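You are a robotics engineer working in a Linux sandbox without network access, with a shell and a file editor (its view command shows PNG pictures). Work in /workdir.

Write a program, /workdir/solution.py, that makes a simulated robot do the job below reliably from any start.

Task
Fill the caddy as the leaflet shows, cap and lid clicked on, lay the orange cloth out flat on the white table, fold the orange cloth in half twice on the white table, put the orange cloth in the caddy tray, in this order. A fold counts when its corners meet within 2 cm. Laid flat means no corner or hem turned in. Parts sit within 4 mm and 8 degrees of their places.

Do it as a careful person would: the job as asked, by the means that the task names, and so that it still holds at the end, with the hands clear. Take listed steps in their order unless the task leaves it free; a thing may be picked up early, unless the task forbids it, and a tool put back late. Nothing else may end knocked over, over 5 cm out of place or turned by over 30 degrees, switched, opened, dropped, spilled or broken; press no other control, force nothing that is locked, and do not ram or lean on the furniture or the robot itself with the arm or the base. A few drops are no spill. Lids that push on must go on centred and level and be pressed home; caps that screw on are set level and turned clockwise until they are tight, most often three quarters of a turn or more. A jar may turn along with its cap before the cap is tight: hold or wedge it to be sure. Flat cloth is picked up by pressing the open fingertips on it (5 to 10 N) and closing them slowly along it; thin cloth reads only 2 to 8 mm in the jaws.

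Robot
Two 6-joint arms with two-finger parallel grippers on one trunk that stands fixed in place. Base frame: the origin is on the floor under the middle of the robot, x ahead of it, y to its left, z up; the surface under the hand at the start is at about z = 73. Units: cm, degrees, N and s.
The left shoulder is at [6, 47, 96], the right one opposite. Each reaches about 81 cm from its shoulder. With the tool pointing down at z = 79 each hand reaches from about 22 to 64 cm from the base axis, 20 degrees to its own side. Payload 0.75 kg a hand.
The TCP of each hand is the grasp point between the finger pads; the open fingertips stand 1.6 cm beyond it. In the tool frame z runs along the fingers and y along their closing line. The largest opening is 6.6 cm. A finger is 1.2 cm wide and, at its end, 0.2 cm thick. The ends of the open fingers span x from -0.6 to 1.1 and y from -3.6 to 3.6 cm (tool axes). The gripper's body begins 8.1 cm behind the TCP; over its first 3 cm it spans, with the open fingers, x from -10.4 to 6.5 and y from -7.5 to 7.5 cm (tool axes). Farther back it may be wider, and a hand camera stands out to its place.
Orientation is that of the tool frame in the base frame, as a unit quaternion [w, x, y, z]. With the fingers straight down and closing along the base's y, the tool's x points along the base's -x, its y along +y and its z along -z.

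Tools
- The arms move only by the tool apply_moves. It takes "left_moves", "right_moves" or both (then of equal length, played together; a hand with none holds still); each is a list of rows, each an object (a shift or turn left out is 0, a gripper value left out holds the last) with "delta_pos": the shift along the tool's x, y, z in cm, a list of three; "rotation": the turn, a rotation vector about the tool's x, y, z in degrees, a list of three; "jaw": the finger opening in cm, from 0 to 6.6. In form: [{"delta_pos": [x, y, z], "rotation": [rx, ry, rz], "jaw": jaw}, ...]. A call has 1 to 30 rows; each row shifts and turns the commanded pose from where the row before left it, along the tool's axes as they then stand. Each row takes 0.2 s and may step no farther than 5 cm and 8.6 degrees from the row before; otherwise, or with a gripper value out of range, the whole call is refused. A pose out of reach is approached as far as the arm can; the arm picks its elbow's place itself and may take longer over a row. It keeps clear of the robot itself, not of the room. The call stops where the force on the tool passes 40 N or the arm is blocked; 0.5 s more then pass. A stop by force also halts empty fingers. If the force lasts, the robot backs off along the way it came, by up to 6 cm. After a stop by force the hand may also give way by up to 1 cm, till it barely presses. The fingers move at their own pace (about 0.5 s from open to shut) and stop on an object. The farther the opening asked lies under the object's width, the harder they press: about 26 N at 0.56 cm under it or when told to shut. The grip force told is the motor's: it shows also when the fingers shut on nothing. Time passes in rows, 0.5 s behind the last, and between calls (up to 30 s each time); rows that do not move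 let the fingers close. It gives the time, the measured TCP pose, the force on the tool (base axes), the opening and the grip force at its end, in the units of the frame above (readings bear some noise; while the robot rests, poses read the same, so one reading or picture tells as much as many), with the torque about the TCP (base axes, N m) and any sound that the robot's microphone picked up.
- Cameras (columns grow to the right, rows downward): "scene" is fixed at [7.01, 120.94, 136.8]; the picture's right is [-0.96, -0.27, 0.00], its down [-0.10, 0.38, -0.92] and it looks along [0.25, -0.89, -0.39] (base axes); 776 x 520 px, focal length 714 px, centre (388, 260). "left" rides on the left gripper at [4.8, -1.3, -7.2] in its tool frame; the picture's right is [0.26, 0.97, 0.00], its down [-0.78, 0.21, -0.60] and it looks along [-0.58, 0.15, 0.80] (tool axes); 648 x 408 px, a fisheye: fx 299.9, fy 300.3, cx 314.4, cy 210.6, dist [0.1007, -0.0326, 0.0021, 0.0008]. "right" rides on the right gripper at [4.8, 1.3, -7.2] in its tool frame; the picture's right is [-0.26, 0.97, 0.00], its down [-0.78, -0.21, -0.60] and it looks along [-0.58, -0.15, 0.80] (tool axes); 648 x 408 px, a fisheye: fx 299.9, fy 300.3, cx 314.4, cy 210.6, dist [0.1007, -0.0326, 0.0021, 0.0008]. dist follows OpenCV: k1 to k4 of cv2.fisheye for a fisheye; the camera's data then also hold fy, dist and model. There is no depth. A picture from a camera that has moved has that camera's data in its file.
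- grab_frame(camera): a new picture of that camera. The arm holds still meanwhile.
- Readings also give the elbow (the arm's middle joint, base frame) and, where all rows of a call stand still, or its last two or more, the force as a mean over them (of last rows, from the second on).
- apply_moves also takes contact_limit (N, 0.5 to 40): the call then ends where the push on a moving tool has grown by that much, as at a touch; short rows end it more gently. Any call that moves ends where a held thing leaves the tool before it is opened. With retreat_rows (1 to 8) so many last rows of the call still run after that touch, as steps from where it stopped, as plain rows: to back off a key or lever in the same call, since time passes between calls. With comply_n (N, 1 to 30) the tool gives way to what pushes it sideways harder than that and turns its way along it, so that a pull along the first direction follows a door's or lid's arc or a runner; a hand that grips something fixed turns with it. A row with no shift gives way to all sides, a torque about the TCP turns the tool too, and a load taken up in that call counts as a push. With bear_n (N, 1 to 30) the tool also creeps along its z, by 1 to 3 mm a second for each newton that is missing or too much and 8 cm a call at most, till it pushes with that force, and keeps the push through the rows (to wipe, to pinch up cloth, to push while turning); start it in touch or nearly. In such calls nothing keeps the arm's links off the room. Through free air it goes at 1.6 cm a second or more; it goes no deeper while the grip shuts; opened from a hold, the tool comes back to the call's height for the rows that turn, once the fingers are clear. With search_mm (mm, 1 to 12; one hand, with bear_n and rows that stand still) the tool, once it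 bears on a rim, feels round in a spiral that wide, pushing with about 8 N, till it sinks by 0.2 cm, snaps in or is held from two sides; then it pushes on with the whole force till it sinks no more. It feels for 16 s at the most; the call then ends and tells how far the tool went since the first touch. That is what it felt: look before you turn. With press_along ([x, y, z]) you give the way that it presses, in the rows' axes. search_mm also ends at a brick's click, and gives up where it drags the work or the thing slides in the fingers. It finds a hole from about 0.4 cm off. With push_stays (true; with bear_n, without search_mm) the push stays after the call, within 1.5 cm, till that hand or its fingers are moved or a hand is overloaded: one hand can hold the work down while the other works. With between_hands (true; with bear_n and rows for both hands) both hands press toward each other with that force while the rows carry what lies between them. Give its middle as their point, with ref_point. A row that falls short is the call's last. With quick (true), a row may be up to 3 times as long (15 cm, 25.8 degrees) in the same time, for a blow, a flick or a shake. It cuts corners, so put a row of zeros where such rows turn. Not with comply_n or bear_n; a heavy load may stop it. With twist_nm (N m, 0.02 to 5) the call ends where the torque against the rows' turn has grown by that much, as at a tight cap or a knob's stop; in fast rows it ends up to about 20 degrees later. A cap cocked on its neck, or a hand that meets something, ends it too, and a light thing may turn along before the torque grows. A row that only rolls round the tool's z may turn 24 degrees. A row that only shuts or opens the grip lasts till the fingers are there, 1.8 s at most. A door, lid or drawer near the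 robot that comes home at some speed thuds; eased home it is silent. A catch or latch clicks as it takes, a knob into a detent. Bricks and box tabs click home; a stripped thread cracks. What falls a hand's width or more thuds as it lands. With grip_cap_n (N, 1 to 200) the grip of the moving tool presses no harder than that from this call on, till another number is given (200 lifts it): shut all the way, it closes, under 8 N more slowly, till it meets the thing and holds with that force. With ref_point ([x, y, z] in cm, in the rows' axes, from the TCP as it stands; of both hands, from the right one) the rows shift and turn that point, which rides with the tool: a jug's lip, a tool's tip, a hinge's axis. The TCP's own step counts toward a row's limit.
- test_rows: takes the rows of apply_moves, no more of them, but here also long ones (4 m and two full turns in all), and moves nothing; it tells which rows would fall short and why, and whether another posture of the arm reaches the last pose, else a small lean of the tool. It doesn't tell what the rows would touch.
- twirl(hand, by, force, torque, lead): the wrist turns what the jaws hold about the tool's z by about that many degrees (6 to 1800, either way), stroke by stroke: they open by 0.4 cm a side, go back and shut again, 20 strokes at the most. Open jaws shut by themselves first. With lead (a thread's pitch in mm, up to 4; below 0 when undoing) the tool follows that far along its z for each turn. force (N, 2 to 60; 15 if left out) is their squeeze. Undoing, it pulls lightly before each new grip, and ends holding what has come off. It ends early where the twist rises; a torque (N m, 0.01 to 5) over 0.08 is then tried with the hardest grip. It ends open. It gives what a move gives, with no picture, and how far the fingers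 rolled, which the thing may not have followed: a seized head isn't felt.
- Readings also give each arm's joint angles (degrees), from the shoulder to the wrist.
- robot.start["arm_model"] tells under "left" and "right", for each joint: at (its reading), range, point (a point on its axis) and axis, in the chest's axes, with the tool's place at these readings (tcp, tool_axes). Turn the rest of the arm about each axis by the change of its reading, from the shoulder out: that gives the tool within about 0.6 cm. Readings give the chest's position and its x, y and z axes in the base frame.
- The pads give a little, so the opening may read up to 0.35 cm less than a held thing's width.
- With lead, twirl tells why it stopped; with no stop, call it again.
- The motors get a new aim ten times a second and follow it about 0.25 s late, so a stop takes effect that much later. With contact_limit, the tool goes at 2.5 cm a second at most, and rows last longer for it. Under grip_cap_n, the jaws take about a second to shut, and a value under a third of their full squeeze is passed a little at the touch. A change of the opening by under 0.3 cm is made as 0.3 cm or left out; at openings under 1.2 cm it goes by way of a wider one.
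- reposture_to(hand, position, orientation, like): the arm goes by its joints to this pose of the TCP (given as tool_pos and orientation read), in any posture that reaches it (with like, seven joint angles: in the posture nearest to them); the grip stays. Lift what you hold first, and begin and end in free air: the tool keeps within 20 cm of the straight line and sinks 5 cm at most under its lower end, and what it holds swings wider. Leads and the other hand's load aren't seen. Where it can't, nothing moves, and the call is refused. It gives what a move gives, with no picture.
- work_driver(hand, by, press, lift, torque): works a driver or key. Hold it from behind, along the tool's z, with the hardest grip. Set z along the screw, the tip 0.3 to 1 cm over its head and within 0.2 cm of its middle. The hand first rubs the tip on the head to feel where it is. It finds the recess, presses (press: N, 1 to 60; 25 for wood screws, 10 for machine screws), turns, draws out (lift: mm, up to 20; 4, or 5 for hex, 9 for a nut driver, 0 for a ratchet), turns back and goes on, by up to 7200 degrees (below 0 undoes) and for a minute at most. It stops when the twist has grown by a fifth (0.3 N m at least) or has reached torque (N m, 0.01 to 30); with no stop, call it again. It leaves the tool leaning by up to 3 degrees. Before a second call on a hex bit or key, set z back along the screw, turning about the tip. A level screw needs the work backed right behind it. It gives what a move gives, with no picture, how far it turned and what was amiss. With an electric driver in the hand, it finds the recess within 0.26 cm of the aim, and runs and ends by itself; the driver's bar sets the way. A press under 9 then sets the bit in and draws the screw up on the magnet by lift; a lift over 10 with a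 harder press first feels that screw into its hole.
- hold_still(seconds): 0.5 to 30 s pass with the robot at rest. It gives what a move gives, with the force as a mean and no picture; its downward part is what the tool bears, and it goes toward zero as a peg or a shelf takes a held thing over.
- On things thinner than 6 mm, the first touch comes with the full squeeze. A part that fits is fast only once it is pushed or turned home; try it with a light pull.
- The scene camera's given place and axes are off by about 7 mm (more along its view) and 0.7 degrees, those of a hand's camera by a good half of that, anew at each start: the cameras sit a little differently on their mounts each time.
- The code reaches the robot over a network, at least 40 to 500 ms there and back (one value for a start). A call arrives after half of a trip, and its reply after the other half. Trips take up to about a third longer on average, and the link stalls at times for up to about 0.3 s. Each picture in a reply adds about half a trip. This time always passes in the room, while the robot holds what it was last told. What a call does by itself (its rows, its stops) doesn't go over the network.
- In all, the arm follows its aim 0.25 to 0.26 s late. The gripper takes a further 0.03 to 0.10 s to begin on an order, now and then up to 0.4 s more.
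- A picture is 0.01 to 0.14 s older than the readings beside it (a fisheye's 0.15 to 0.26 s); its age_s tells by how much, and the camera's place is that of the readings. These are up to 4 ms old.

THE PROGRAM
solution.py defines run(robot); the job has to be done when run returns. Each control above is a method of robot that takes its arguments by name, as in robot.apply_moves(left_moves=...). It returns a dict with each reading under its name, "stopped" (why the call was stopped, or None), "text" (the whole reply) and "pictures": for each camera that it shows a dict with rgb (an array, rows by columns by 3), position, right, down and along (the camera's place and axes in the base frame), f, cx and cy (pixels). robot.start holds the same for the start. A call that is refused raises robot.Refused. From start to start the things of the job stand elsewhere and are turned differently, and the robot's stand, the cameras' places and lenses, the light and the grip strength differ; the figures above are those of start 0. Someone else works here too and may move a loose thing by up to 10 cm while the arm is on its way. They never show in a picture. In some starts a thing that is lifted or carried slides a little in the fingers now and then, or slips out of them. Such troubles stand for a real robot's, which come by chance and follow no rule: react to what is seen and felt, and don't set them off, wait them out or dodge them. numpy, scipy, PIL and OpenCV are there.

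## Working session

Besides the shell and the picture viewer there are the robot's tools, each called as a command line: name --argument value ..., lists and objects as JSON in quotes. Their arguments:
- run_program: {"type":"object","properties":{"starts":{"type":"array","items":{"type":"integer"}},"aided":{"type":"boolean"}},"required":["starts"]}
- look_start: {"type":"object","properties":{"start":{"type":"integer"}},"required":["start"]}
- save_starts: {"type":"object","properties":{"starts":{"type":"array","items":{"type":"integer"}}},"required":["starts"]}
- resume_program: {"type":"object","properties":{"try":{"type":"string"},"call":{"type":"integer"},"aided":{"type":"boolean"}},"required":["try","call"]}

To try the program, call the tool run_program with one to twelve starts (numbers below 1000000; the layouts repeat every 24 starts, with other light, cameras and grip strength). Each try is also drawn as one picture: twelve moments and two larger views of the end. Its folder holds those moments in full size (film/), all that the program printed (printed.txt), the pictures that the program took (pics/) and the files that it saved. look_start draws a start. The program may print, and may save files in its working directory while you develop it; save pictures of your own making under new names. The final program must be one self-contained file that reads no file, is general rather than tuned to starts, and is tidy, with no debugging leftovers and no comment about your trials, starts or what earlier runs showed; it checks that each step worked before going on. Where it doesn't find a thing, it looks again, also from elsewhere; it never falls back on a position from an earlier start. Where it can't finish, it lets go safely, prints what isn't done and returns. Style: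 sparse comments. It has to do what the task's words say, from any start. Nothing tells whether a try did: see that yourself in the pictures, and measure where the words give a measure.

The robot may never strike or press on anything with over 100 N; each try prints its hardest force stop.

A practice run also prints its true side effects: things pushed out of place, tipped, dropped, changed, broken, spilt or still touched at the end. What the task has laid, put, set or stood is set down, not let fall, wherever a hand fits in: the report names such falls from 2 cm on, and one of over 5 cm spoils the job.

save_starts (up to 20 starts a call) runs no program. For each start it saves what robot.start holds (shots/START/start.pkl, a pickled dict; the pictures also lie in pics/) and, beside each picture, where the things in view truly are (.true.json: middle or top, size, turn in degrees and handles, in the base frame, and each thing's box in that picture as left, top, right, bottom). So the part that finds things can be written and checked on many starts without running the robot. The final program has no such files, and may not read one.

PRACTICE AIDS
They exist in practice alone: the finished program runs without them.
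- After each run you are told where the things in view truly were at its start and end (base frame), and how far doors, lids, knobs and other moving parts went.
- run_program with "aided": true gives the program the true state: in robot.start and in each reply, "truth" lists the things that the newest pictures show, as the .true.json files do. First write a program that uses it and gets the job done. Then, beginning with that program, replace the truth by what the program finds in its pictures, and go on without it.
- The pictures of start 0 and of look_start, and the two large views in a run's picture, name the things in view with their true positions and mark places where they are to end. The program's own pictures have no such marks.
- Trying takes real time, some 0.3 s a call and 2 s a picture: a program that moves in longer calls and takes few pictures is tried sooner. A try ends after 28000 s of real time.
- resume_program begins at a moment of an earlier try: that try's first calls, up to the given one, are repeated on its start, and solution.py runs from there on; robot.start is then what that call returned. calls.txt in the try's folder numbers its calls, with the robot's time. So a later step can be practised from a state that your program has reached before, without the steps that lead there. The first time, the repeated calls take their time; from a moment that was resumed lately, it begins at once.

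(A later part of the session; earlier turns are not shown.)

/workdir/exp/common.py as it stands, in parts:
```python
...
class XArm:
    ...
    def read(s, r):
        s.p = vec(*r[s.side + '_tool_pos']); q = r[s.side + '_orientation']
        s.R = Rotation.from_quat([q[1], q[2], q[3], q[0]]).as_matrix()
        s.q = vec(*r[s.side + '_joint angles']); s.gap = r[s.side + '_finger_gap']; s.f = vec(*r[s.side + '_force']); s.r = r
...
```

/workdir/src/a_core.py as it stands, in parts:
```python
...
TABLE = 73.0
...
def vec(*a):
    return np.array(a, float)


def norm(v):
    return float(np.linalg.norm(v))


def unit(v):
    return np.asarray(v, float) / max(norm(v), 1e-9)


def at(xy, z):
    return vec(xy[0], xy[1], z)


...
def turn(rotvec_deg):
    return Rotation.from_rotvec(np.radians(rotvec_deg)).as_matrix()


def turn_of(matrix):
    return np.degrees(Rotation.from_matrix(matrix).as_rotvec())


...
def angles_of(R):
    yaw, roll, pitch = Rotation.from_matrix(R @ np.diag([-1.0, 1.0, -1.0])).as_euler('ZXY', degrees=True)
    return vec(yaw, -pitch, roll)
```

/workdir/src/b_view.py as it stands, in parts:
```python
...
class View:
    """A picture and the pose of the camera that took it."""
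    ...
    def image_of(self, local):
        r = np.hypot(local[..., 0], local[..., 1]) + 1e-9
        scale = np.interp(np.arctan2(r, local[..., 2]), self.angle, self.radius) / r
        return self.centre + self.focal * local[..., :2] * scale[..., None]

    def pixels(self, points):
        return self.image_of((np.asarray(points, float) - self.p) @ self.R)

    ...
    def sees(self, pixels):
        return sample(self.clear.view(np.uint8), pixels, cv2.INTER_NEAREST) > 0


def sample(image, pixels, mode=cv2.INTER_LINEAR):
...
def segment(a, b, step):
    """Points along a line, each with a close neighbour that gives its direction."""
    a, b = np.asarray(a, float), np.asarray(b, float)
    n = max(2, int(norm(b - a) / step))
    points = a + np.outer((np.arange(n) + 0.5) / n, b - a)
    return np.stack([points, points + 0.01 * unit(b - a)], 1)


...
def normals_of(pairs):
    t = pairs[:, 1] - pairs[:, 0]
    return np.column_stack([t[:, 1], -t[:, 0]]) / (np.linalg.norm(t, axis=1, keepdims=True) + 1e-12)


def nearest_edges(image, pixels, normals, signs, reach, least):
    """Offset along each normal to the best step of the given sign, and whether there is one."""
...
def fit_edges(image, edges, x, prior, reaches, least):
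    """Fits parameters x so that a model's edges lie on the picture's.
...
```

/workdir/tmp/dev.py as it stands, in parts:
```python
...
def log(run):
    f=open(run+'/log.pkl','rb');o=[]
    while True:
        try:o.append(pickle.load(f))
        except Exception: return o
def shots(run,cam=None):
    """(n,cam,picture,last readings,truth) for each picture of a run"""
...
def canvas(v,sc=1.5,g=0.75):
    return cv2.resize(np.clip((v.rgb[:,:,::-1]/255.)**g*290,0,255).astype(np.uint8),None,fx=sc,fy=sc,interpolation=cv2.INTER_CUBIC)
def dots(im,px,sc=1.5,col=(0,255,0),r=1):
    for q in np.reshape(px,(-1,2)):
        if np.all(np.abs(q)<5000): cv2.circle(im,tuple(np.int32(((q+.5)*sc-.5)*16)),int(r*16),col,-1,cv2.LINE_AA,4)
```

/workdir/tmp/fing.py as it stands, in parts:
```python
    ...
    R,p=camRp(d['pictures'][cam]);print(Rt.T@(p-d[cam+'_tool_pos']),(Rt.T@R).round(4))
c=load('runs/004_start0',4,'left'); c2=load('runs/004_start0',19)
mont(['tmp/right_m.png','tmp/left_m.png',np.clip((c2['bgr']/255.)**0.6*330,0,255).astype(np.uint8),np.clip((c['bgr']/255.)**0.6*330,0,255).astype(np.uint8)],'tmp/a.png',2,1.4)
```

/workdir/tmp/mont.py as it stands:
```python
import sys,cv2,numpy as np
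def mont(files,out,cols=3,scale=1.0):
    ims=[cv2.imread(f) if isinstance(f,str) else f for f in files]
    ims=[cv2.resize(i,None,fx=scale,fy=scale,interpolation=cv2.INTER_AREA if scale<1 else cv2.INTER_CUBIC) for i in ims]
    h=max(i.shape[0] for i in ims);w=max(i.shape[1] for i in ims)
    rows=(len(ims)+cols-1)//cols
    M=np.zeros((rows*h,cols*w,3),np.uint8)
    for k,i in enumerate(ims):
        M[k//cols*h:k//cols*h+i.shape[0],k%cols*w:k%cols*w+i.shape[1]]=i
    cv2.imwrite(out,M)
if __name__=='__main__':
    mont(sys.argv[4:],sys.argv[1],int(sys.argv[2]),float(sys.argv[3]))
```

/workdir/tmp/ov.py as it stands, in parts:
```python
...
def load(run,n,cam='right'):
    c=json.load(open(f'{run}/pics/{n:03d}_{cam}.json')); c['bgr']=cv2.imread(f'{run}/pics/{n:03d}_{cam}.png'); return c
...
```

View /workdir/tmp/a.png

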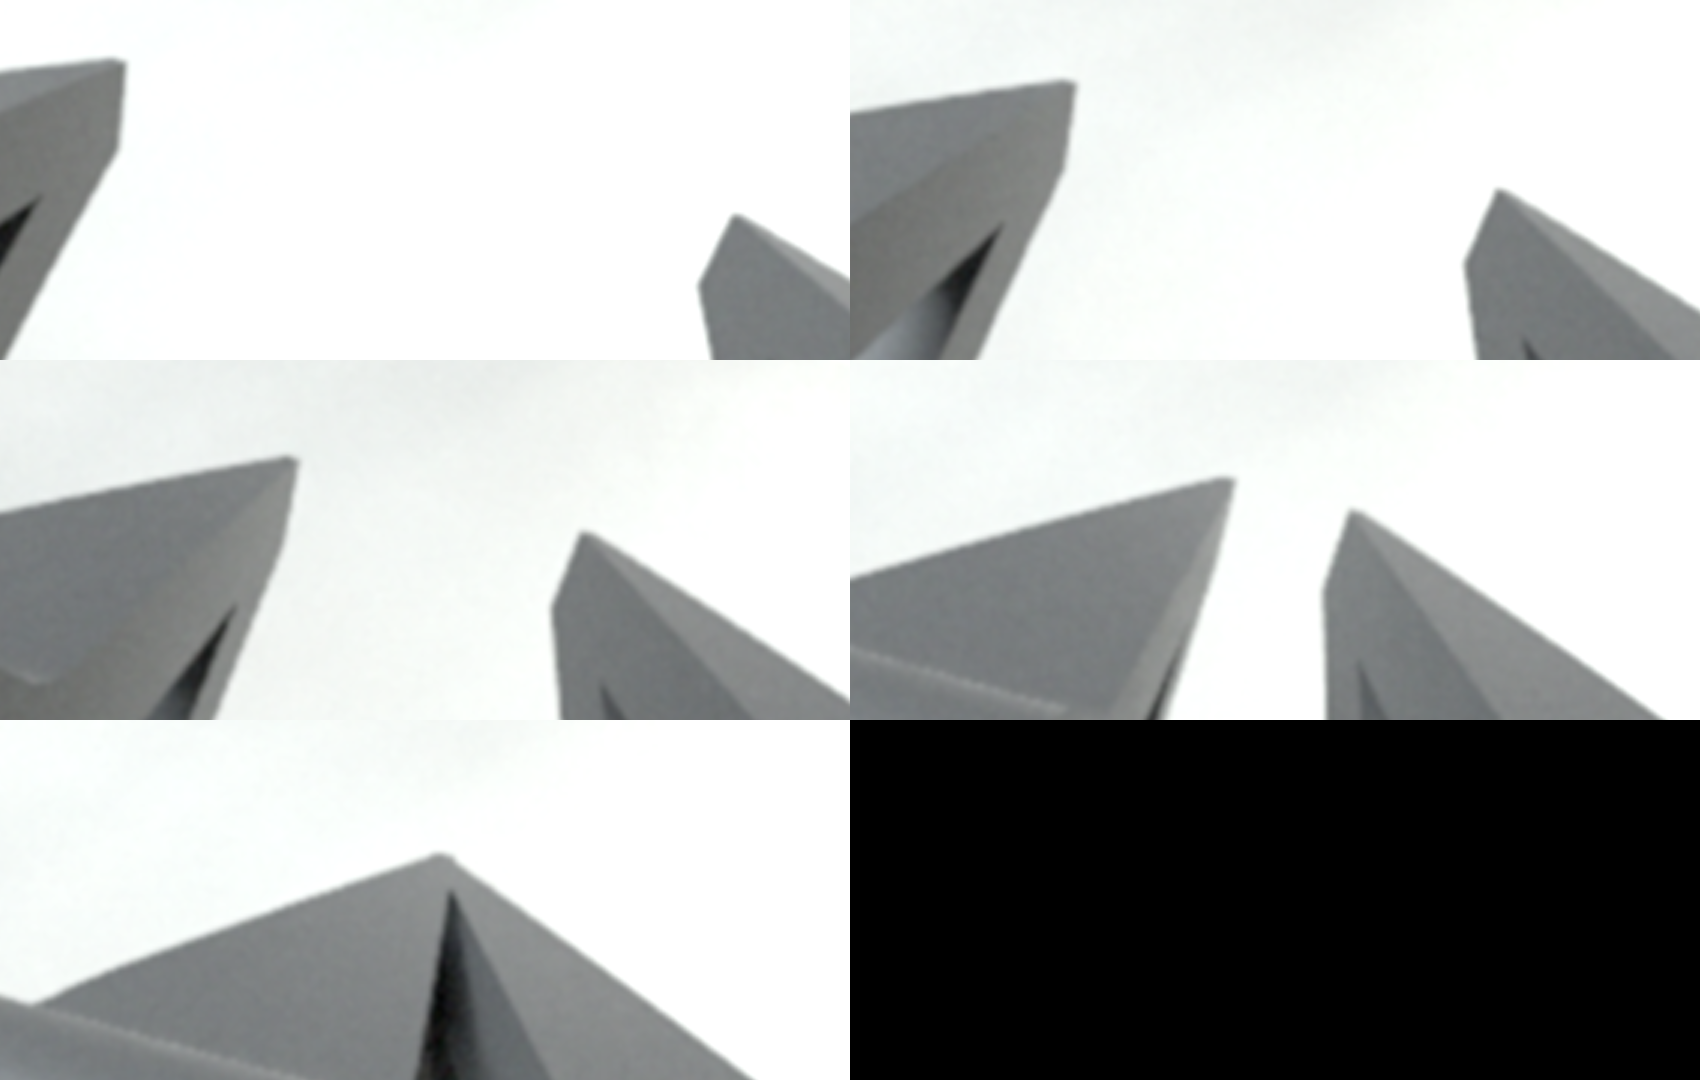

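```bash
cd /workdir; cat >> src/b_view.py <<'E'
E
cat > tmp/f2.py <<'E'
exec(open('/workdir/tmp/dev.py').read())
def mountR(side):
    s=1 if side=='left' else -1
    return turn([0,0,-s*14.94])@np.array([[0,-.8013,-.5982],[1,0,0],[0,-.5982,.8013]])
print(mountR('left').round(4),turn_of(mountR('left')),turn_of(mountR('right')))
MP={'left':vec(4.84,-1.29,-7.24),'right':vec(4.84,1.29,-7.24)}
data=[];ids={}
for st in (2,3,4,5):
    for n,c,p,r,T in shots(f'runs/005_start{st}','left')[1:5]: data.append((View(p),'left',r['left_finger_gap'],ids.setdefault((st,'left'),len(ids))))
rep={'left':[],'right':[]}
for st in range(24):
    d=pickle.load(open(f'shots/{st}/start.pkl','rb'))
    for c in('left','right'):
        v=View(d['pictures'][c]);data.append((v,c,6.6,ids.setdefault((st,c),len(ids))))
        q=d[c+'_orientation'];Rt=Rotation.from_quat([q[1],q[2],q[3],q[0]]).as_matrix();rep[c].append(np.r_[Rt.T@(v.p-d[c+'_tool_pos']),turn_of(Rt.T@v.R)])
for c in rep: print(c,np.mean(rep[c],0),np.std(rep[c],0))
# geometry: A(x,z) Bx, C(x,y) at z=-3, A'(y), D(x,y) at z=-1.5
g0=vec(.6,1.6,-.6,-1.2,0.,.2,1.3,1.4,0.)
def segs(g,gap):
    o=[];sg=[]
    for s in(-1,1):
        P=lambda x,y,z:vec(x,s*(y+gap/2),z)
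        A,B,C,A2,D=P(g[0],g[8],g[1]),P(g[2],g[8],g[1]),P(g[3],g[4],-3),P(g[0],g[5],g[1]),P(g[6],g[7],-1.5)
        for a,b,n in((A,B,8),(B,C,16),(D,A2,16)):
            t=(np.arange(n)+1)/(n+1);p=a+np.outer(t,b-a);o.append(np.stack([p,p+.01*unit(b-a)],1));sg+=[-s]*n
    return np.concatenate(o),np.array(sg)
def place(v,c,gap,g,m):
    return v.image_of((segs(g,gap)[0]-MP[c]-m[:3])@(turn(m[3:])@mountR(c)))
g=g0.copy();M=np.zeros((len(ids),6))
# coarse per-camera search
done=set()
for v,c,gap,i in data:
    if i in done: continue
    done.add(i);best=None;lg=np.log(v.grey+8)
    for dx in np.arange(-.8,.81,.08):
      for dy in np.arange(-.8,.81,.08):
        m=np.r_[dx,dy,0,0,0,0];pr=place(v,c,gap,g,m);nn=normals_of(pr)*segs(g,gap)[1][:,None]
        sc=np.clip(sample(lg,pr[:,0]+3*nn)-sample(lg,pr[:,0]-3*nn),-.2,.8).mean()
        if best is None or sc>best[0]:best=(sc,m)
    M[i]=best[1]
from scipy.sparse import lil_matrix
for reach in (10,7,5,3,2):
    obs=[]
    for v,c,gap,i in data:
        pr=place(v,c,gap,g,M[i]);nn=normals_of(pr);off,f=nearest_edges(v.grey,pr[:,0],nn,segs(g,gap)[1],reach,12);obs.append((pr[:,0]+off[:,None]*nn,nn,f))
    def res(x):
        g=x[:9];M=x[9:].reshape(-1,6);o=[((place(v,c,gap,g,M[i])[:,0]-t)*nn).sum(1)*f for (v,c,gap,i),(t,nn,f) in zip(data,obs)]
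        return np.r_[np.concatenate(o),(M/[.25,.25,.25,.25,.25,.25]).ravel()]
    S=lil_matrix((len(data)*80+M.size,9+M.size))
    for k,(v,c,gap,i) in enumerate(data):S[80*k:80*k+80,:9]=1;S[80*k:80*k+80,9+6*i:15+6*i]=1
    for k in range(M.size):S[len(data)*80+k,9+k]=1
    s=least_squares(res,np.r_[g,M.ravel()],jac_sparsity=S,loss='soft_l1',max_nfev=12,x_scale='jac');g=s.x[:9];M=s.x[9:].reshape(-1,6)
    print(reach,g,np.median(np.abs(s.fun)),np.mean([o[2].mean() for o in obs]))
print(M.mean(0),M.std(0));print(M[:4])
ims=[]
for v,c,gap,i in data[4:8]+data[16:18]:
    im=canvas(v);dots(im,place(v,c,gap,g,M[i])[:,0]);ims.append(im[100:500,150:800])
mont(ims,'tmp/a.png',3)
E
python3 tmp/f2.py
```

```text
[[ 0.26 -0.77 -0.58]
 [ 0.97  0.21  0.15]
 [ 0.   -0.6   0.8 ]] [-31.26 -24.02  72.32] [-25.73 -33.5  100.87]
left [  4.87  -1.28  -7.26 -31.15 -24.01  72.42] [0.09 0.04 0.05 0.07 0.07 0.06]
right [  4.82   1.22  -7.26 -25.71 -33.42 100.81] [0.06 0.09 0.02 0.05 0.09 0.06]
10 [ 0.59  1.73 -0.44 -1.73  0.32  0.21  1.3   1.49  0.04] 0.23554894333859538 0.859375
7 [ 0.67  1.65 -0.32 -1.93  0.44  0.21  1.33  1.52  0.  ] 0.10831975116427134 0.8955078125
5 [ 0.82  1.69 -0.16 -1.83  0.46  0.21  1.48  1.56 -0.  ] 0.09177626805851341 0.894921875
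3 [ 0.83  1.66 -0.16 -1.82  0.46  0.22  1.48  1.55 -0.  ] 0.09013439936662856 0.890625
2 [ 0.83  1.66 -0.16 -1.81  0.46  0.22  1.48  1.55 -0.  ] 0.0855890150753185 0.88671875
[-0.    0.1   0.01 -0.04  0.   -0.09] [0.3  0.27 0.31 0.21 0.1  0.37]
[[-0.41  0.48  0.57 -0.58  0.38  0.25]
 [-0.31  0.28  0.4  -0.09  0.03 -0.37]
 [-0.48  0.1   0.7  -0.43  0.02 -0.05]
 [ 0.19  0.02  0.08 -0.06  0.12  0.03]]
```

View /workdir/tmp/a.png

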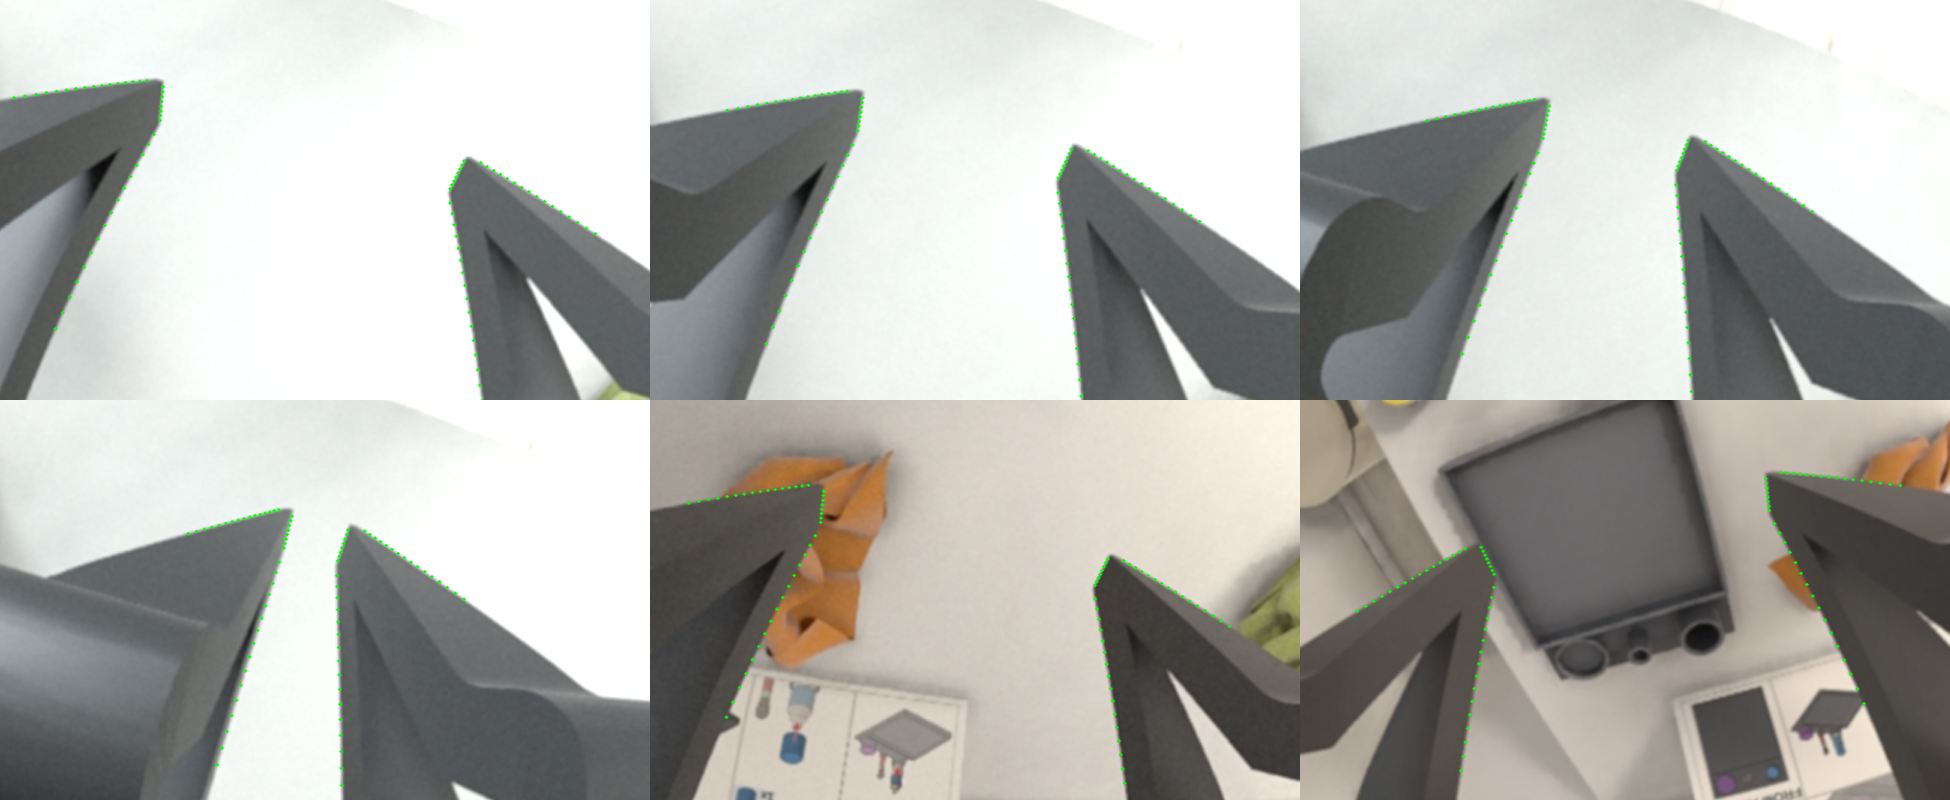

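```bash
cd /workdir; cat >> tmp/f2.py <<'E'
pickle.dump((ids,M),open('tmp/mounts.pkl','wb'))
E
python3 tmp/f2.py >/dev/null; cat > tmp/f3.py <<'E'
exec(open('/workdir/tmp/dev.py').read())
from scipy.optimize import minimize
ids,M=pickle.load(open('tmp/mounts.pkl','rb'))
def mountR(side):
    s=1 if side=='left' else -1
    return turn([0,0,-s*14.94])@np.array([[0,-.8013,-.5982],[1,0,0],[0,-.5982,.8013]])
MP={'left':vec(4.84,-1.29,-7.24),'right':vec(4.84,1.29,-7.24)}
data=[]
for st in (3,4):
    for n,c,p,r,T in shots(f'runs/005_start{st}','left')[1:6]:
        v=View(p);d=(v.grey<0.45*np.percentile(v.grey,80));d[:110]=0
        data.append((v,r['left_finger_gap'],M[ids[st,'left']],d))
def hulls(h):
    tip=[(.83,0,1.66),(.83,.22,1.66),(-.16,0,1.66),(-.16,.22,1.66)]
    blade=tip+[(1.48,1.55,-1.5),(-1.81,.46,-3),(h[0],h[1],h[2]),(h[0],h[3],h[2]),(-3.0,.8,-6.4),(0,.8,-7),(0,3,-7)]
    a=np.linspace(0,2*np.pi,12,endpoint=False)
    kn=[(h[4]+h[6]*np.cos(t),y,h[5]+h[6]*np.sin(t)) for t in a for y in(h[7],h[8])]+[(1,.8,-7.5),(1,h[8],-7.5),(h[4],h[7],-8),(h[4],h[8],-8)]
    return np.array(blade),np.array(kn)
def mask(v,gap,m,h):
    im=np.zeros(v.grey.shape,np.uint8)
    for s in(-1,1):
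        for H in hulls(h):
            P=(H+[0,gap/2,0])*[1,s,1];P=np.r_[P,(P[:,None]+P[None]).reshape(-1,3)/2]
            q=v.image_of((P-MP['left']-m[:3])@(turn(m[3:])@mountR('left')))
            cv2.fillConvexPoly(im,cv2.convexHull(np.int32(q*8)),1,8,3)
    return im>0
def cost(h):
    o=0
    for v,gap,m,d in data:
        k=mask(v,gap,m,h);o+=(3*(d&~k&v.clear).sum()+(k&~d&v.clear).sum())
    return o/len(data)
h=vec(2,2.6,-4.2,.6,2.3,-5.2,1,.7,2.8)
s=minimize(cost,h,method='Nelder-Mead',options=dict(maxfev=700,initial_simplex=np.r_[[h],h+.3*np.eye(9)]));h=s.x;print(h,s.fun)
ims=[]
for v,gap,m,d in data[:6]:
    im=canvas(v,1);cv2.drawContours(im,cv2.findContours(mask(v,gap,m,h).astype(np.uint8),0,1)[0],-1,(0,255,0));ims.append(im)
mont(ims,'tmp/a.png',3,0.8)
E
python3 tmp/f3.py
```

```text
[ 2.06  2.72 -4.32  0.79  2.13 -5.17  0.87  0.59  3.04] 17356.2
```

View /workdir/tmp/a.png

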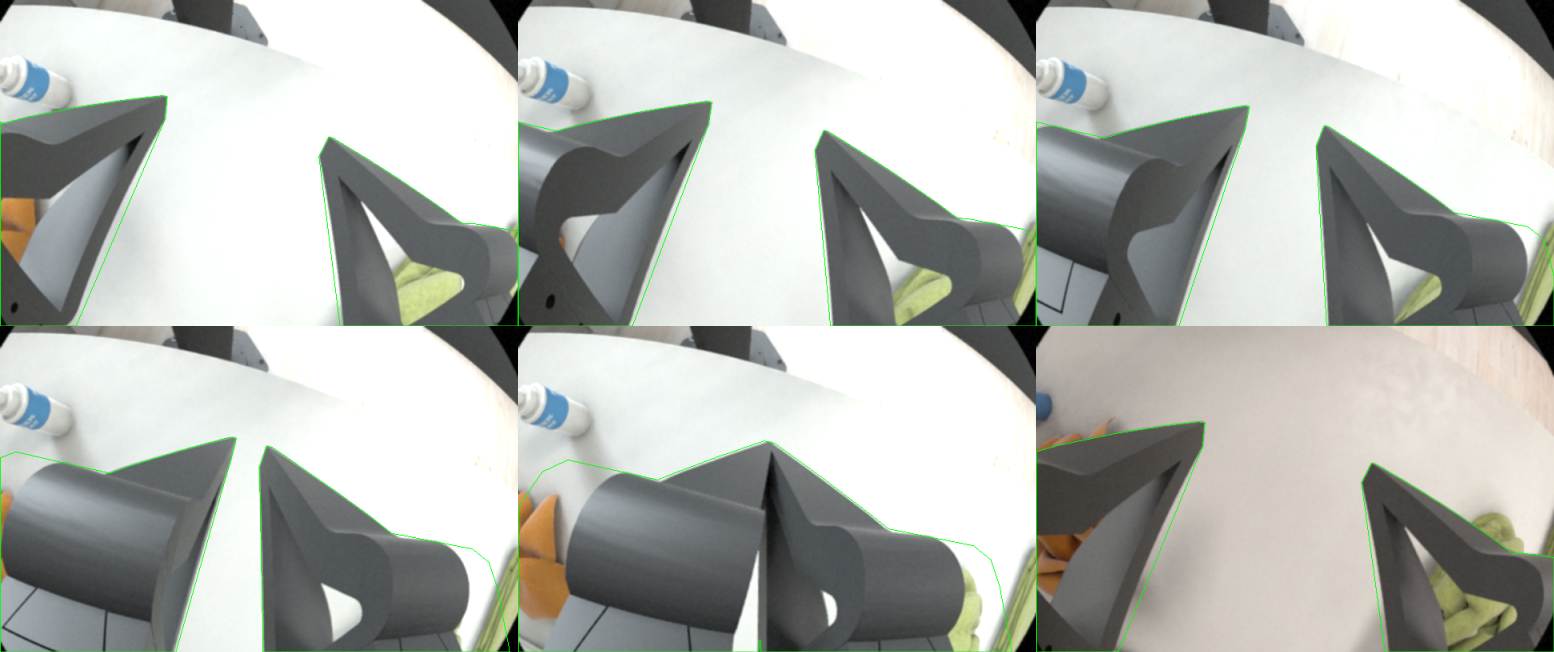

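```bash
cd /workdir; cat > src/c_models.py <<'E'


# ---------------------------------------------------------------- the hand as its camera sees it

PAD = vec(0.33, 0.0, 1.66)
BLADE = [(0.83, 0, 1.66), (0.83, 0.22, 1.66), (-0.16, 0, 1.66), (-0.16, 0.22, 1.66), (1.48, 1.55, -1.5),
         (-1.81, 0.46, -3), (2.06, 2.72, -4.3), (2.06, 0.8, -4.3), (-3, 0.9, -6.4), (0, 0.9, -7), (0, 3, -7)]
KNUCKLE = [(x, y, z) for y in (0.6, 2.9) for x, z in
           ((2.1, -4.3), (2.6, -4.4), (2.9, -4.75), (3.0, -5.2), (2.9, -5.6), (2.1, -8), (1, -7.5), (1.3, -4.8))]


class Mount:
    """Where a hand's camera sits in the tool frame, measured on the fingers in its picture."""

    def __init__(self, side):
        s = 1 if side == 'left' else -1
        self.told_p = vec(4.84, -1.27 * s, -7.25)
        self.told_R = turn([0, 0, -14.94 * s]) @ np.array([[0, -0.8013, -0.5982], [1, 0, 0], [0, -0.5982, 0.8013]])
        self.told_R = Rotation.from_matrix(self.told_R).as_matrix()
        self.p, self.R = self.told_p, self.told_R

    def measure(self, view, gap):
        pairs, signs = [], []
        for s in (-1, 1):
            a, a2, b, _, d, c = (np.array(BLADE[:6]) + [0, gap / 2, 0]) * [1, s, 1]
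            for piece in (segment(a, b, 0.1)[1:-1], segment(b, c, 0.25)[1:], segment(d, a2, 0.18)[:-1]):
                pairs.append(piece)
                signs += [-s] * len(piece)
        pairs, signs = np.concatenate(pairs), np.array(signs)

        def place(x):
            return view.image_of((pairs - self.told_p - x[:3]) @ (turn(x[3:]) @ self.told_R))

        def contrast(x):
            q = place(x)
            n = 3 * normals_of(q) * signs[:, None]
            return np.clip(sample(shade, q[:, 0] + n) - sample(shade, q[:, 0] - n), -0.2, 0.8).mean()

        shade, span = np.log(view.grey + 8), np.arange(-1.0, 1.01, 0.1)
        first = max((vec(dx, dy, dz, 0, 0, 0) for dx in span for dy in span for dz in (-0.5, 0, 0.5)), key=contrast)
        x, share, _ = fit_edges(view.grey, lambda x: (signs, place), first, (np.zeros(6), [0.3] * 6), (8, 5, 3, 2), 8)
        if share > 0.6:
            self.p, self.R = self.told_p + x[:3], turn(x[3:]) @ self.told_R
        return share

    def fingers(self, view, gap):
        mask = np.zeros(view.grey.shape, np.uint8)
        for s in (-1, 1):
            for body in (BLADE, KNUCKLE):
                corners = (np.array(body) + [0, gap / 2, 0]) * [1, s, 1]
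                points = (corners[:, None] + corners[None]).reshape(-1, 3) / 2
                cv2.fillConvexPoly(mask, cv2.convexHull(np.int32(view.image_of((points - self.p) @ self.R))), 1)
        return cv2.dilate(mask, np.ones((7, 7), np.uint8)) > 0


# ---------------------------------------------------------------- the caddy (origin: under the tray's middle)

class Caddy:
    HALF, WALL, HEIGHT, FLOOR, END = 9.4, 0.4, 2.6, 0.6, 15.2
    SOCKETS = {'tin': (12.5, -6.0, 2.3, 2.7, 1.4), 'brush': (12.5, 0.0, 0.75, 1.1, 3.6),
               'spray': (12.5, 6.0, 1.7, 2.1, 3.6)}

    def __init__(self, xy=(0, 0), yaw=0.0):
        self.origin, self.yaw = at(xy, TABLE), yaw
        h, i = self.HALF, self.HALF - self.WALL
        self.boxes = [((-h, -h, 0), (h, h, self.FLOOR), 0.36), ((h, -h, 0), (self.END, h, self.FLOOR), 0.3)]
        for lo, hi in (((-h, -h), (-i, h)), ((i, -h), (h, h)), ((-h, -h), (h, -i)), ((-h, i), (h, h))):
            self.boxes.append(((*lo, 0), (*hi, self.HEIGHT), 0.42))
        pieces = []
        for half in (h, i):
            corners = [(-half, -half), (half, -half), (half, half), (-half, half)]
            pieces += [segment(at(corners[k - 1], self.HEIGHT), at(corners[k], self.HEIGHT), 0.45) for k in range(4)]
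        plate = [(h, -h), (self.END, -h), (self.END, h), (h, h)]
        pieces += [segment(at(plate[k], self.FLOOR), at(plate[k + 1], self.FLOOR), 0.45) for k in range(3)]
        for x, y, inner, outer, top in self.SOCKETS.values():
            pieces += [arc(vec(x, y, top), r, n=int(16 + 12 * r)) for r in (inner, outer)]
        self.pairs = np.concatenate(pieces)

    def world(self, points):
        return self.origin + np.asarray(points, float) @ turn([0, 0, self.yaw]).T

    def local(self, points):
        return (np.asarray(points, float) - self.origin) @ turn([0, 0, self.yaw])

    def cast(self, eye, rays):
        """Range and rough brightness of what each ray meets."""
        far, shade = np.full(len(rays), 1e3), np.ones(len(rays))

        def meet(t, valid, value):
            nearer = valid & (t > 0) & (t < far)
            far[nearer] = t[nearer]
            shade[nearer] = np.broadcast_to(value, t.shape)[nearer]

        rays = np.where(np.abs(rays) < 1e-9, 1e-9, rays)
        for lo, hi, top_shade in self.boxes:
            a, b = (np.array(lo) - eye) / rays, (np.array(hi) - eye) / rays
            enter = np.minimum(a, b)
            meet(enter.max(1), enter.max(1) < np.maximum(a, b).min(1), np.where(enter.argmax(1) == 2, top_shade, 0.2))
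        for x, y, inner, outer, top in self.SOCKETS.values():
            o, d = eye[:2] - (x, y), rays[:, :2]
            t = (top - eye[2]) / rays[:, 2]
            r = np.linalg.norm(o + d * t[:, None], axis=1)
            meet(t, (r > inner) & (r < outer), 0.42)
            dd, od = (d * d).sum(1), d @ o
            for radius, sign in ((outer, -1), (inner, 1)):
                root = od ** 2 - dd * (o @ o - radius ** 2)
                t = (-od + sign * np.sqrt(np.abs(root))) / dd
                z = eye[2] + t * rays[:, 2]
                meet(t, (root > 0) & (z > 0) & (z < top), 0.2)
        return far, shade

    def edges_seen(self, view):
        """Indices of the edge points in view, and whether each gets brighter or darker along its normal."""
        q = view.pixels(self.world(self.pairs))
        eye, n = self.local(view.p), normals_of(q)
        to_points = self.pairs[:, 0] - eye
        reach = np.linalg.norm(to_points, axis=1)
        shown = (self.cast(eye, to_points / reach[:, None])[0] > reach - 0.15) & view.sees(q[:, 0])
        before, after = (self.cast(eye, view.rays(q[:, 0] + s * n) @ turn([0, 0, self.yaw]))[1] for s in (-1.0, 1.0))
        keep = np.flatnonzero(shown & (np.abs(after - before) > 0.1))
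        return keep, np.sign(after - before)[keep]

    def locate(self, view, pivot, slack, tilt=1.0):
        """Moves the view's pose, turning about the pivot, till the caddy's edges fit. Gives the share that do."""
        R0, p0 = view.R, view.p
        points = self.world(self.pairs)
        shade = np.log(view.grey + 10)

        def pose(x):
            E = turn(x[3:])
            return E @ R0, pivot + E @ (p0 - pivot) + x[:3]

        def image(x, keep):
            R, p = pose(x)
            return view.image_of((points[keep] - p) @ R)

        def edges(x):
            view.R, view.p = pose(x)
            keep, signs = self.edges_seen(view)
            return signs, lambda x: image(x, keep)

        keep, signs = self.edges_seen(view)
        if len(keep) < 40:
            return 0.0, 0
        slopes = np.dstack([np.clip(cv2.Sobel(shade, -1, *d) / 4, -0.15, 0.15) for d in ((1, 0), (0, 1))])
        slopes = cv2.GaussianBlur(slopes * view.clear[..., None], (0, 0), 0.8)
        keep, signs = keep[::2], signs[::2]
        span = np.arange(-slack, slack + 0.01, max(0.1, slack / 14))
        shifts = np.stack(np.meshgrid(span, span), -1).reshape(-1, 2)
        best = (-1.0, None)
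        for dz in np.arange(-0.5, 0.51, 1 / max(1, round(2 * slack))) * slack:
            for spin in np.arange(-2, 2.1, 2 / max(1, round(tilt))) * tilt:
                x = vec(0, 0, dz, 0, 0, spin)
                q = image(x, keep)
                drift = np.stack([(image(x + 0.1 * e, keep) - q)[:, 0] / 0.1 for e in np.eye(6)[:2]])
                met = sample(slopes, q[:, 0] + np.tensordot(shifts, drift, 1), cv2.INTER_NEAREST)
                score = (met * (normals_of(q) * signs[:, None])).sum((1, 2))
                if score.max() > best[0]:
                    best = (score.max(), x + np.r_[shifts[score.argmax()], 0, 0, 0, 0])
        if best[1] is None:
            return 0.0, 0
        prior = (np.zeros(6), [slack] * 3 + [tilt] * 3)
        x, share, count = fit_edges(np.sqrt(view.grey), edges, best[1], prior, (7, 5, 4, 3, 2, 2), 0.15)
        view.R, view.p = pose(x)
        return share, count
E
cat > tmp/c1.py <<'E'
exec(open('/workdir/tmp/dev.py').read())
import time
out=[];ims=[]
for run in ['runs/004_start0','runs/004_start1','runs/004_start12']:
    S=shots(run,'right');m=Mount('right')
    print(run,[round(Mount('right').measure(View(s[2]),6.6),2) for s in S[:5]]);m.measure(View(S[1][2]),6.6);print(m.p-m.told_p)
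    cad=Caddy(S[0][4]['caddy tray']['top'][:2]);E=np.eye(3);e=np.zeros(3)
    for n,c,p,r,T in S[1:]:
        v=View(p);Rt=v.R@m.told_R.T;pt=v.p-Rt@m.told_p
        v.clear&=~m.fingers(v,6.6)
        best=None
        for E0,e0,sl,tl in((E,e,1.5,1.5),(np.eye(3),0*e,3.5,3)):
            v.R=E0@Rt@m.R;v.p=pt+e0+E0@Rt@m.p;t0=time.time()
            sh,cnt=cad.locate(v,pt,sl,tl)
            if best is None or cnt>best[1]:best=(sh,cnt,v.R,v.p)
        sh,cnt,v.R,v.p=best
        R1=v.R@m.R.T;p1=v.p-R1@m.p
        if sh>.6:E=R1@Rt.T;e=p1-pt
        print(n,'%.2f %d %.1fs'%(sh,cnt,time.time()-t0),p1-pt,turn_of(R1@Rt.T),angles_of(Rt).round(0),r['right_joint angles'])
        out.append(dict(run=run,n=n,v=v,cad=cad,pt=pt,Rt=Rt,p1=p1,R1=R1,sh=sh,q=r['right_joint angles'],m=m))
        im=canvas(v);k,s=cad.edges_seen(v);dots(im,v.pixels(cad.world(cad.pairs[k,0])));ims.append(im)
mont([ims[i] for i in(1,5,7,8)],'tmp/a.png',2)
pickle.dump(out,open('tmp/c1.pkl','wb'))
E
python3 tmp/c1.py
```

```text
runs/004_start0 [0.92, 0.93, 0.88, 0.79, 0.98]
[-0.3  -0.11 -0.24]
8 0.65 348 0.2s [-0.3   0.23  0.7 ] [ 4.56  0.52 -3.99] [ 0. -0. -0.] [36.8, 2.5, 0.0, 91.0, 0.0, 86.8, 36.7]
10 0.90 430 0.1s [-0.14  0.06  0.68] [ 4.55  0.35 -4.47] [-0. -0. -0.] [30.3, 16.6, 0.0, 86.8, 0.0, 76.9, 30.5]
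12 0.91 347 0.1s [-0.03  0.1   0.59] [ 4.15  0.39 -4.73] [-0. -0. -0.] [27.0, 29.6, 0.0, 77.9, 0.0, 72.9, 27.1]
15 0.73 264 0.1s [ 0.26 -0.19  0.95] [ 4.19  0.91 -5.56] [25. 19.  0.] [21.2, 20.0, 0.0, 97.8, 2.0, 43.1, -5.0]
17 0.72 229 0.1s [ 0.05 -0.58  0.68] [ 4.02 -0.08 -5.49] [25. 19.  1.] [16.1, 32.0, 0.0, 88.6, 5.3, 40.3, -12.1]
19 0.76 223 0.1s [ 0.01 -0.36  0.57] [ 4.78  0.09 -5.09] [25. 20.  0.] [22.8, 36.0, 0.0, 82.1, 1.7, 42.2, -3.5]
21 0.70 161 0.1s [ 0.01 -0.27  0.77] [ 4.77  0.07 -5.39] [30. 25.  0.] [27.7, 36.0, 0.0, 82.9, 2.0, 35.9, -3.5]
24 0.76 345 0.1s [ 0.23 -0.08  0.79] [ 3.81  0.19 -4.71] [90. -0.  1.] [19.5, 28.6, 0.0, 77.3, 0.3, 75.0, -70.2]
26 0.73 377 0.1s [-0.26  0.05  0.52] [ 5.2  -0.2  -4.23] [169. -20.   0.] [28.3, 21.8, 0.0, 90.4, -15.2, 53.4, -133.5]
28 0.59 222 0.1s [-0.2  -0.09  0.48] [ 5.41  0.26 -4.33] [170. -25.   0.] [25.8, 31.0, 0.0, 87.6, -20.8, 42.9, -131.3]
31 0.70 353 0.1s [-0.48  0.19  0.8 ] [ 4.93  0.97 -4.4 ] [-0. -0.  0.] [42.8, -3.8, 0.0, 112.2, 0.1, 71.7, 42.9]
33 0.70 239 0.1s [-0.47  0.51  0.83] [ 4.37  1.08 -4.67] [40. 15. -0.] [44.1, -13.0, 0.0, 123.4, -1.9, 54.8, 5.3]
35 0.89 167 0.1s [-0.33  0.57  1.38] [ 3.84  2.64 -4.42] [90. -0. -0.] [56.4, 15.1, 0.0, 87.2, -0.3, 77.7, -33.1]
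38 0.69 366 0.2s [-0.19  0.22  0.71] [ 4.45  0.71 -4.  ] [ 1. -1. -0.] [36.8, 2.1, 0.0, 92.2, 0.1, 86.4, 36.1]
runs/004_start1 [0.97, 0.99, 0.87, 0.81, 0.97]
[ 0.24 -0.13 -0.24]
8 0.75 400 0.2s [ 0.12 -0.37  0.54] [1.75 2.31 0.93] [0. 0. 0.] [22.2, -7.8, 0.0, 102.2, 0.1, 85.2, 22.2]
10 0.91 453 0.1s [ 0.13 -0.32  0.56] [2.   2.54 0.7 ] [ 0. -1. -0.] [18.0, 8.9, 0.0, 98.2, 0.1, 73.6, 17.9]
12 0.92 353 0.1s [ 0.23 -0.18  0.48] [1.69 2.97 0.61] [ 0. -1. -0.] [15.8, 23.2, 0.0, 88.8, 0.1, 68.7, 15.6]
15 0.77 282 0.1s [ 0.43 -0.33  0.4 ] [1.33 3.29 0.68] [25. 19.  0.] [7.6, 16.1, 0.0, 103.7, 8.9, 42.3, -22.9]
17 0.77 262 0.1s [ 0.31 -0.32  0.17] [1.48 3.27 0.73] [25. 19.  0.] [4.3, 29.9, 0.0, 93.1, 11.3, 39.5, -28.3]
19 0.81 275 0.1s [ 0.29 -0.4   0.17] [2.19 2.83 0.81] [25. 19.  0.] [11.4, 31.4, 0.0, 90.8, 7.5, 39.3, -18.8]
21 0.71 217 0.1s [ 0.31 -0.15  0.06] [0.94 2.81 0.32] [30. 24.  0.] [16.1, 31.4, 0.0, 93.5, 11.0, 32.3, -21.7]
24 0.70 343 0.2s [ 0.34 -0.23  0.72] [1.42 3.3  0.63] [90.  0.  2.] [7.7, 24.5, 0.0, 84.9, 0.6, 72.2, -82.5]
26 0.66 315 0.1s [ 0.35 -0.28  0.21] [0.28 2.99 0.1 ] [169. -19.   0.] [15.8, 15.5, 0.0, 100.4, -11.7, 47.3, -146.9]
28 0.59 248 0.1s [ 0.53 -0.33  0.11] [-0.32  4.15  0.31] [170. -24.   0.] [14.1, 25.1, 0.0, 98.3, -16.8, 35.4, -144.5]
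31 0.74 358 0.1s [ 0.17 -0.16  0.8 ] [1.46 2.68 0.67] [0. 0. 0.] [26.6, -15.0, 0.0, 123.6, 0.2, 71.3, 26.3]
33 0.66 249 0.1s [ 0.12 -0.15  0.55] [1.07 2.27 0.78] [40. 15.  0.] [23.9, -24.5, 0.0, 132.8, 5.1, 57.2, -18.3]
35 0.95 202 0.1s [ 0.43 -0.22  1.2 ] [0.27 3.73 0.83] [89. -1. -0.] [47.8, 0.4, 0.0, 107.1, -0.5, 72.7, -41.4]
38 0.77 409 0.2s [ 0.27 -0.42  0.57] [1.9  2.59 0.88] [ 1. -1. -0.] [22.3, -7.2, 0.0, 103.3, 0.0, 84.7, 21.5]
runs/004_start12 [0.99, 0.88, 0.79, 0.84, 0.99]
[-0.11  0.17 -0.2 ]
8 0.68 336 0.1s [0.25 0.12 0.69] [ 1.24 -1.95 -1.87] [-0. -1. -0.] [32.5, 9.5, 0.0, 82.0, 0.1, 89.1, 32.6]
10 0.88 393 0.1s [0.25 0.06 0.57] [ 1.16 -1.83 -1.68] [-0. -1. -0.] [27.6, 25.5, 0.0, 73.3, 0.1, 82.0, 27.6]
13 0.90 342 0.1s [0.35 0.22 0.49] [ 0.69 -1.45 -1.64] [ 0. -1. -0.] [24.7, 39.9, 0.0, 60.2, 0.1, 80.7, 24.6]
15 0.73 262 0.1s [0.29 0.18 0.82] [ 0.77 -0.86 -1.74] [25. 19.  0.] [18.9, 28.5, 0.0, 84.1, 3.0, 48.7, -7.2]
17 0.71 235 0.1s [ 0.13 -0.02  0.62] [ 0.51 -0.95 -1.8 ] [25. 19.  1.] [14.7, 41.3, 0.0, 71.9, 5.1, 48.0, -12.6]
20 0.74 214 0.1s [0.03 0.16 0.55] [ 1.23 -1.83 -1.59] [25. 19.  0.] [20.8, 45.4, 0.0, 64.5, 2.3, 50.9, -5.7]
22 0.67 154 0.1s [0.05 0.39 0.65] [ 1.23 -1.5  -1.58] [30. 25.  0.] [25.3, 45.3, 0.0, 66.2, 3.1, 43.9, -6.4]
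24 0.79 367 0.1s [ 0.19 -0.3   0.37] [ 1.19 -2.21 -1.71] [90.  0.  1.] [17.7, 39.9, 0.0, 58.3, 0.5, 82.8, -72.5]
27 0.66 310 0.1s [0.6  0.38 0.95] [ 1.21 -0.35 -0.47] [170. -19.   0.] [25.6, 30.5, 0.0, 76.7, -13.4, 58.1, -138.3]
30 0.58 208 0.1s [0.53 0.57 0.72] [ 1.33  0.93 -0.33] [170. -24.   0.] [23.5, 39.5, 0.0, 73.0, -17.5, 48.4, -137.2]
33 0.69 322 0.1s [0.14 0.31 0.68] [ 1.31 -1.82 -1.57] [ 0. -0.  0.] [37.4, 3.0, 0.0, 104.3, 0.2, 72.9, 37.3]
35 0.64 255 0.1s [ 1.16 -0.04  1.58] [ 1.9   0.3  -1.02] [40. 15. -0.] [37.4, -6.0, 0.0, 116.1, 0.6, 55.1, -2.5]
38 0.80 176 0.1s [0.48 1.58 1.4 ] [ 0.55 -0.4  -2.56] [90. -0. -0.] [51.5, 20.3, 0.0, 79.4, 0.0, 80.3, -38.0]
40 0.70 346 0.2s [ 0.26 -0.01  0.54] [ 1.43 -1.92 -1.83] [ 1. -1. -0.] [32.5, 10.5, 0.0, 82.2, 0.1, 88.4, 31.9]
```

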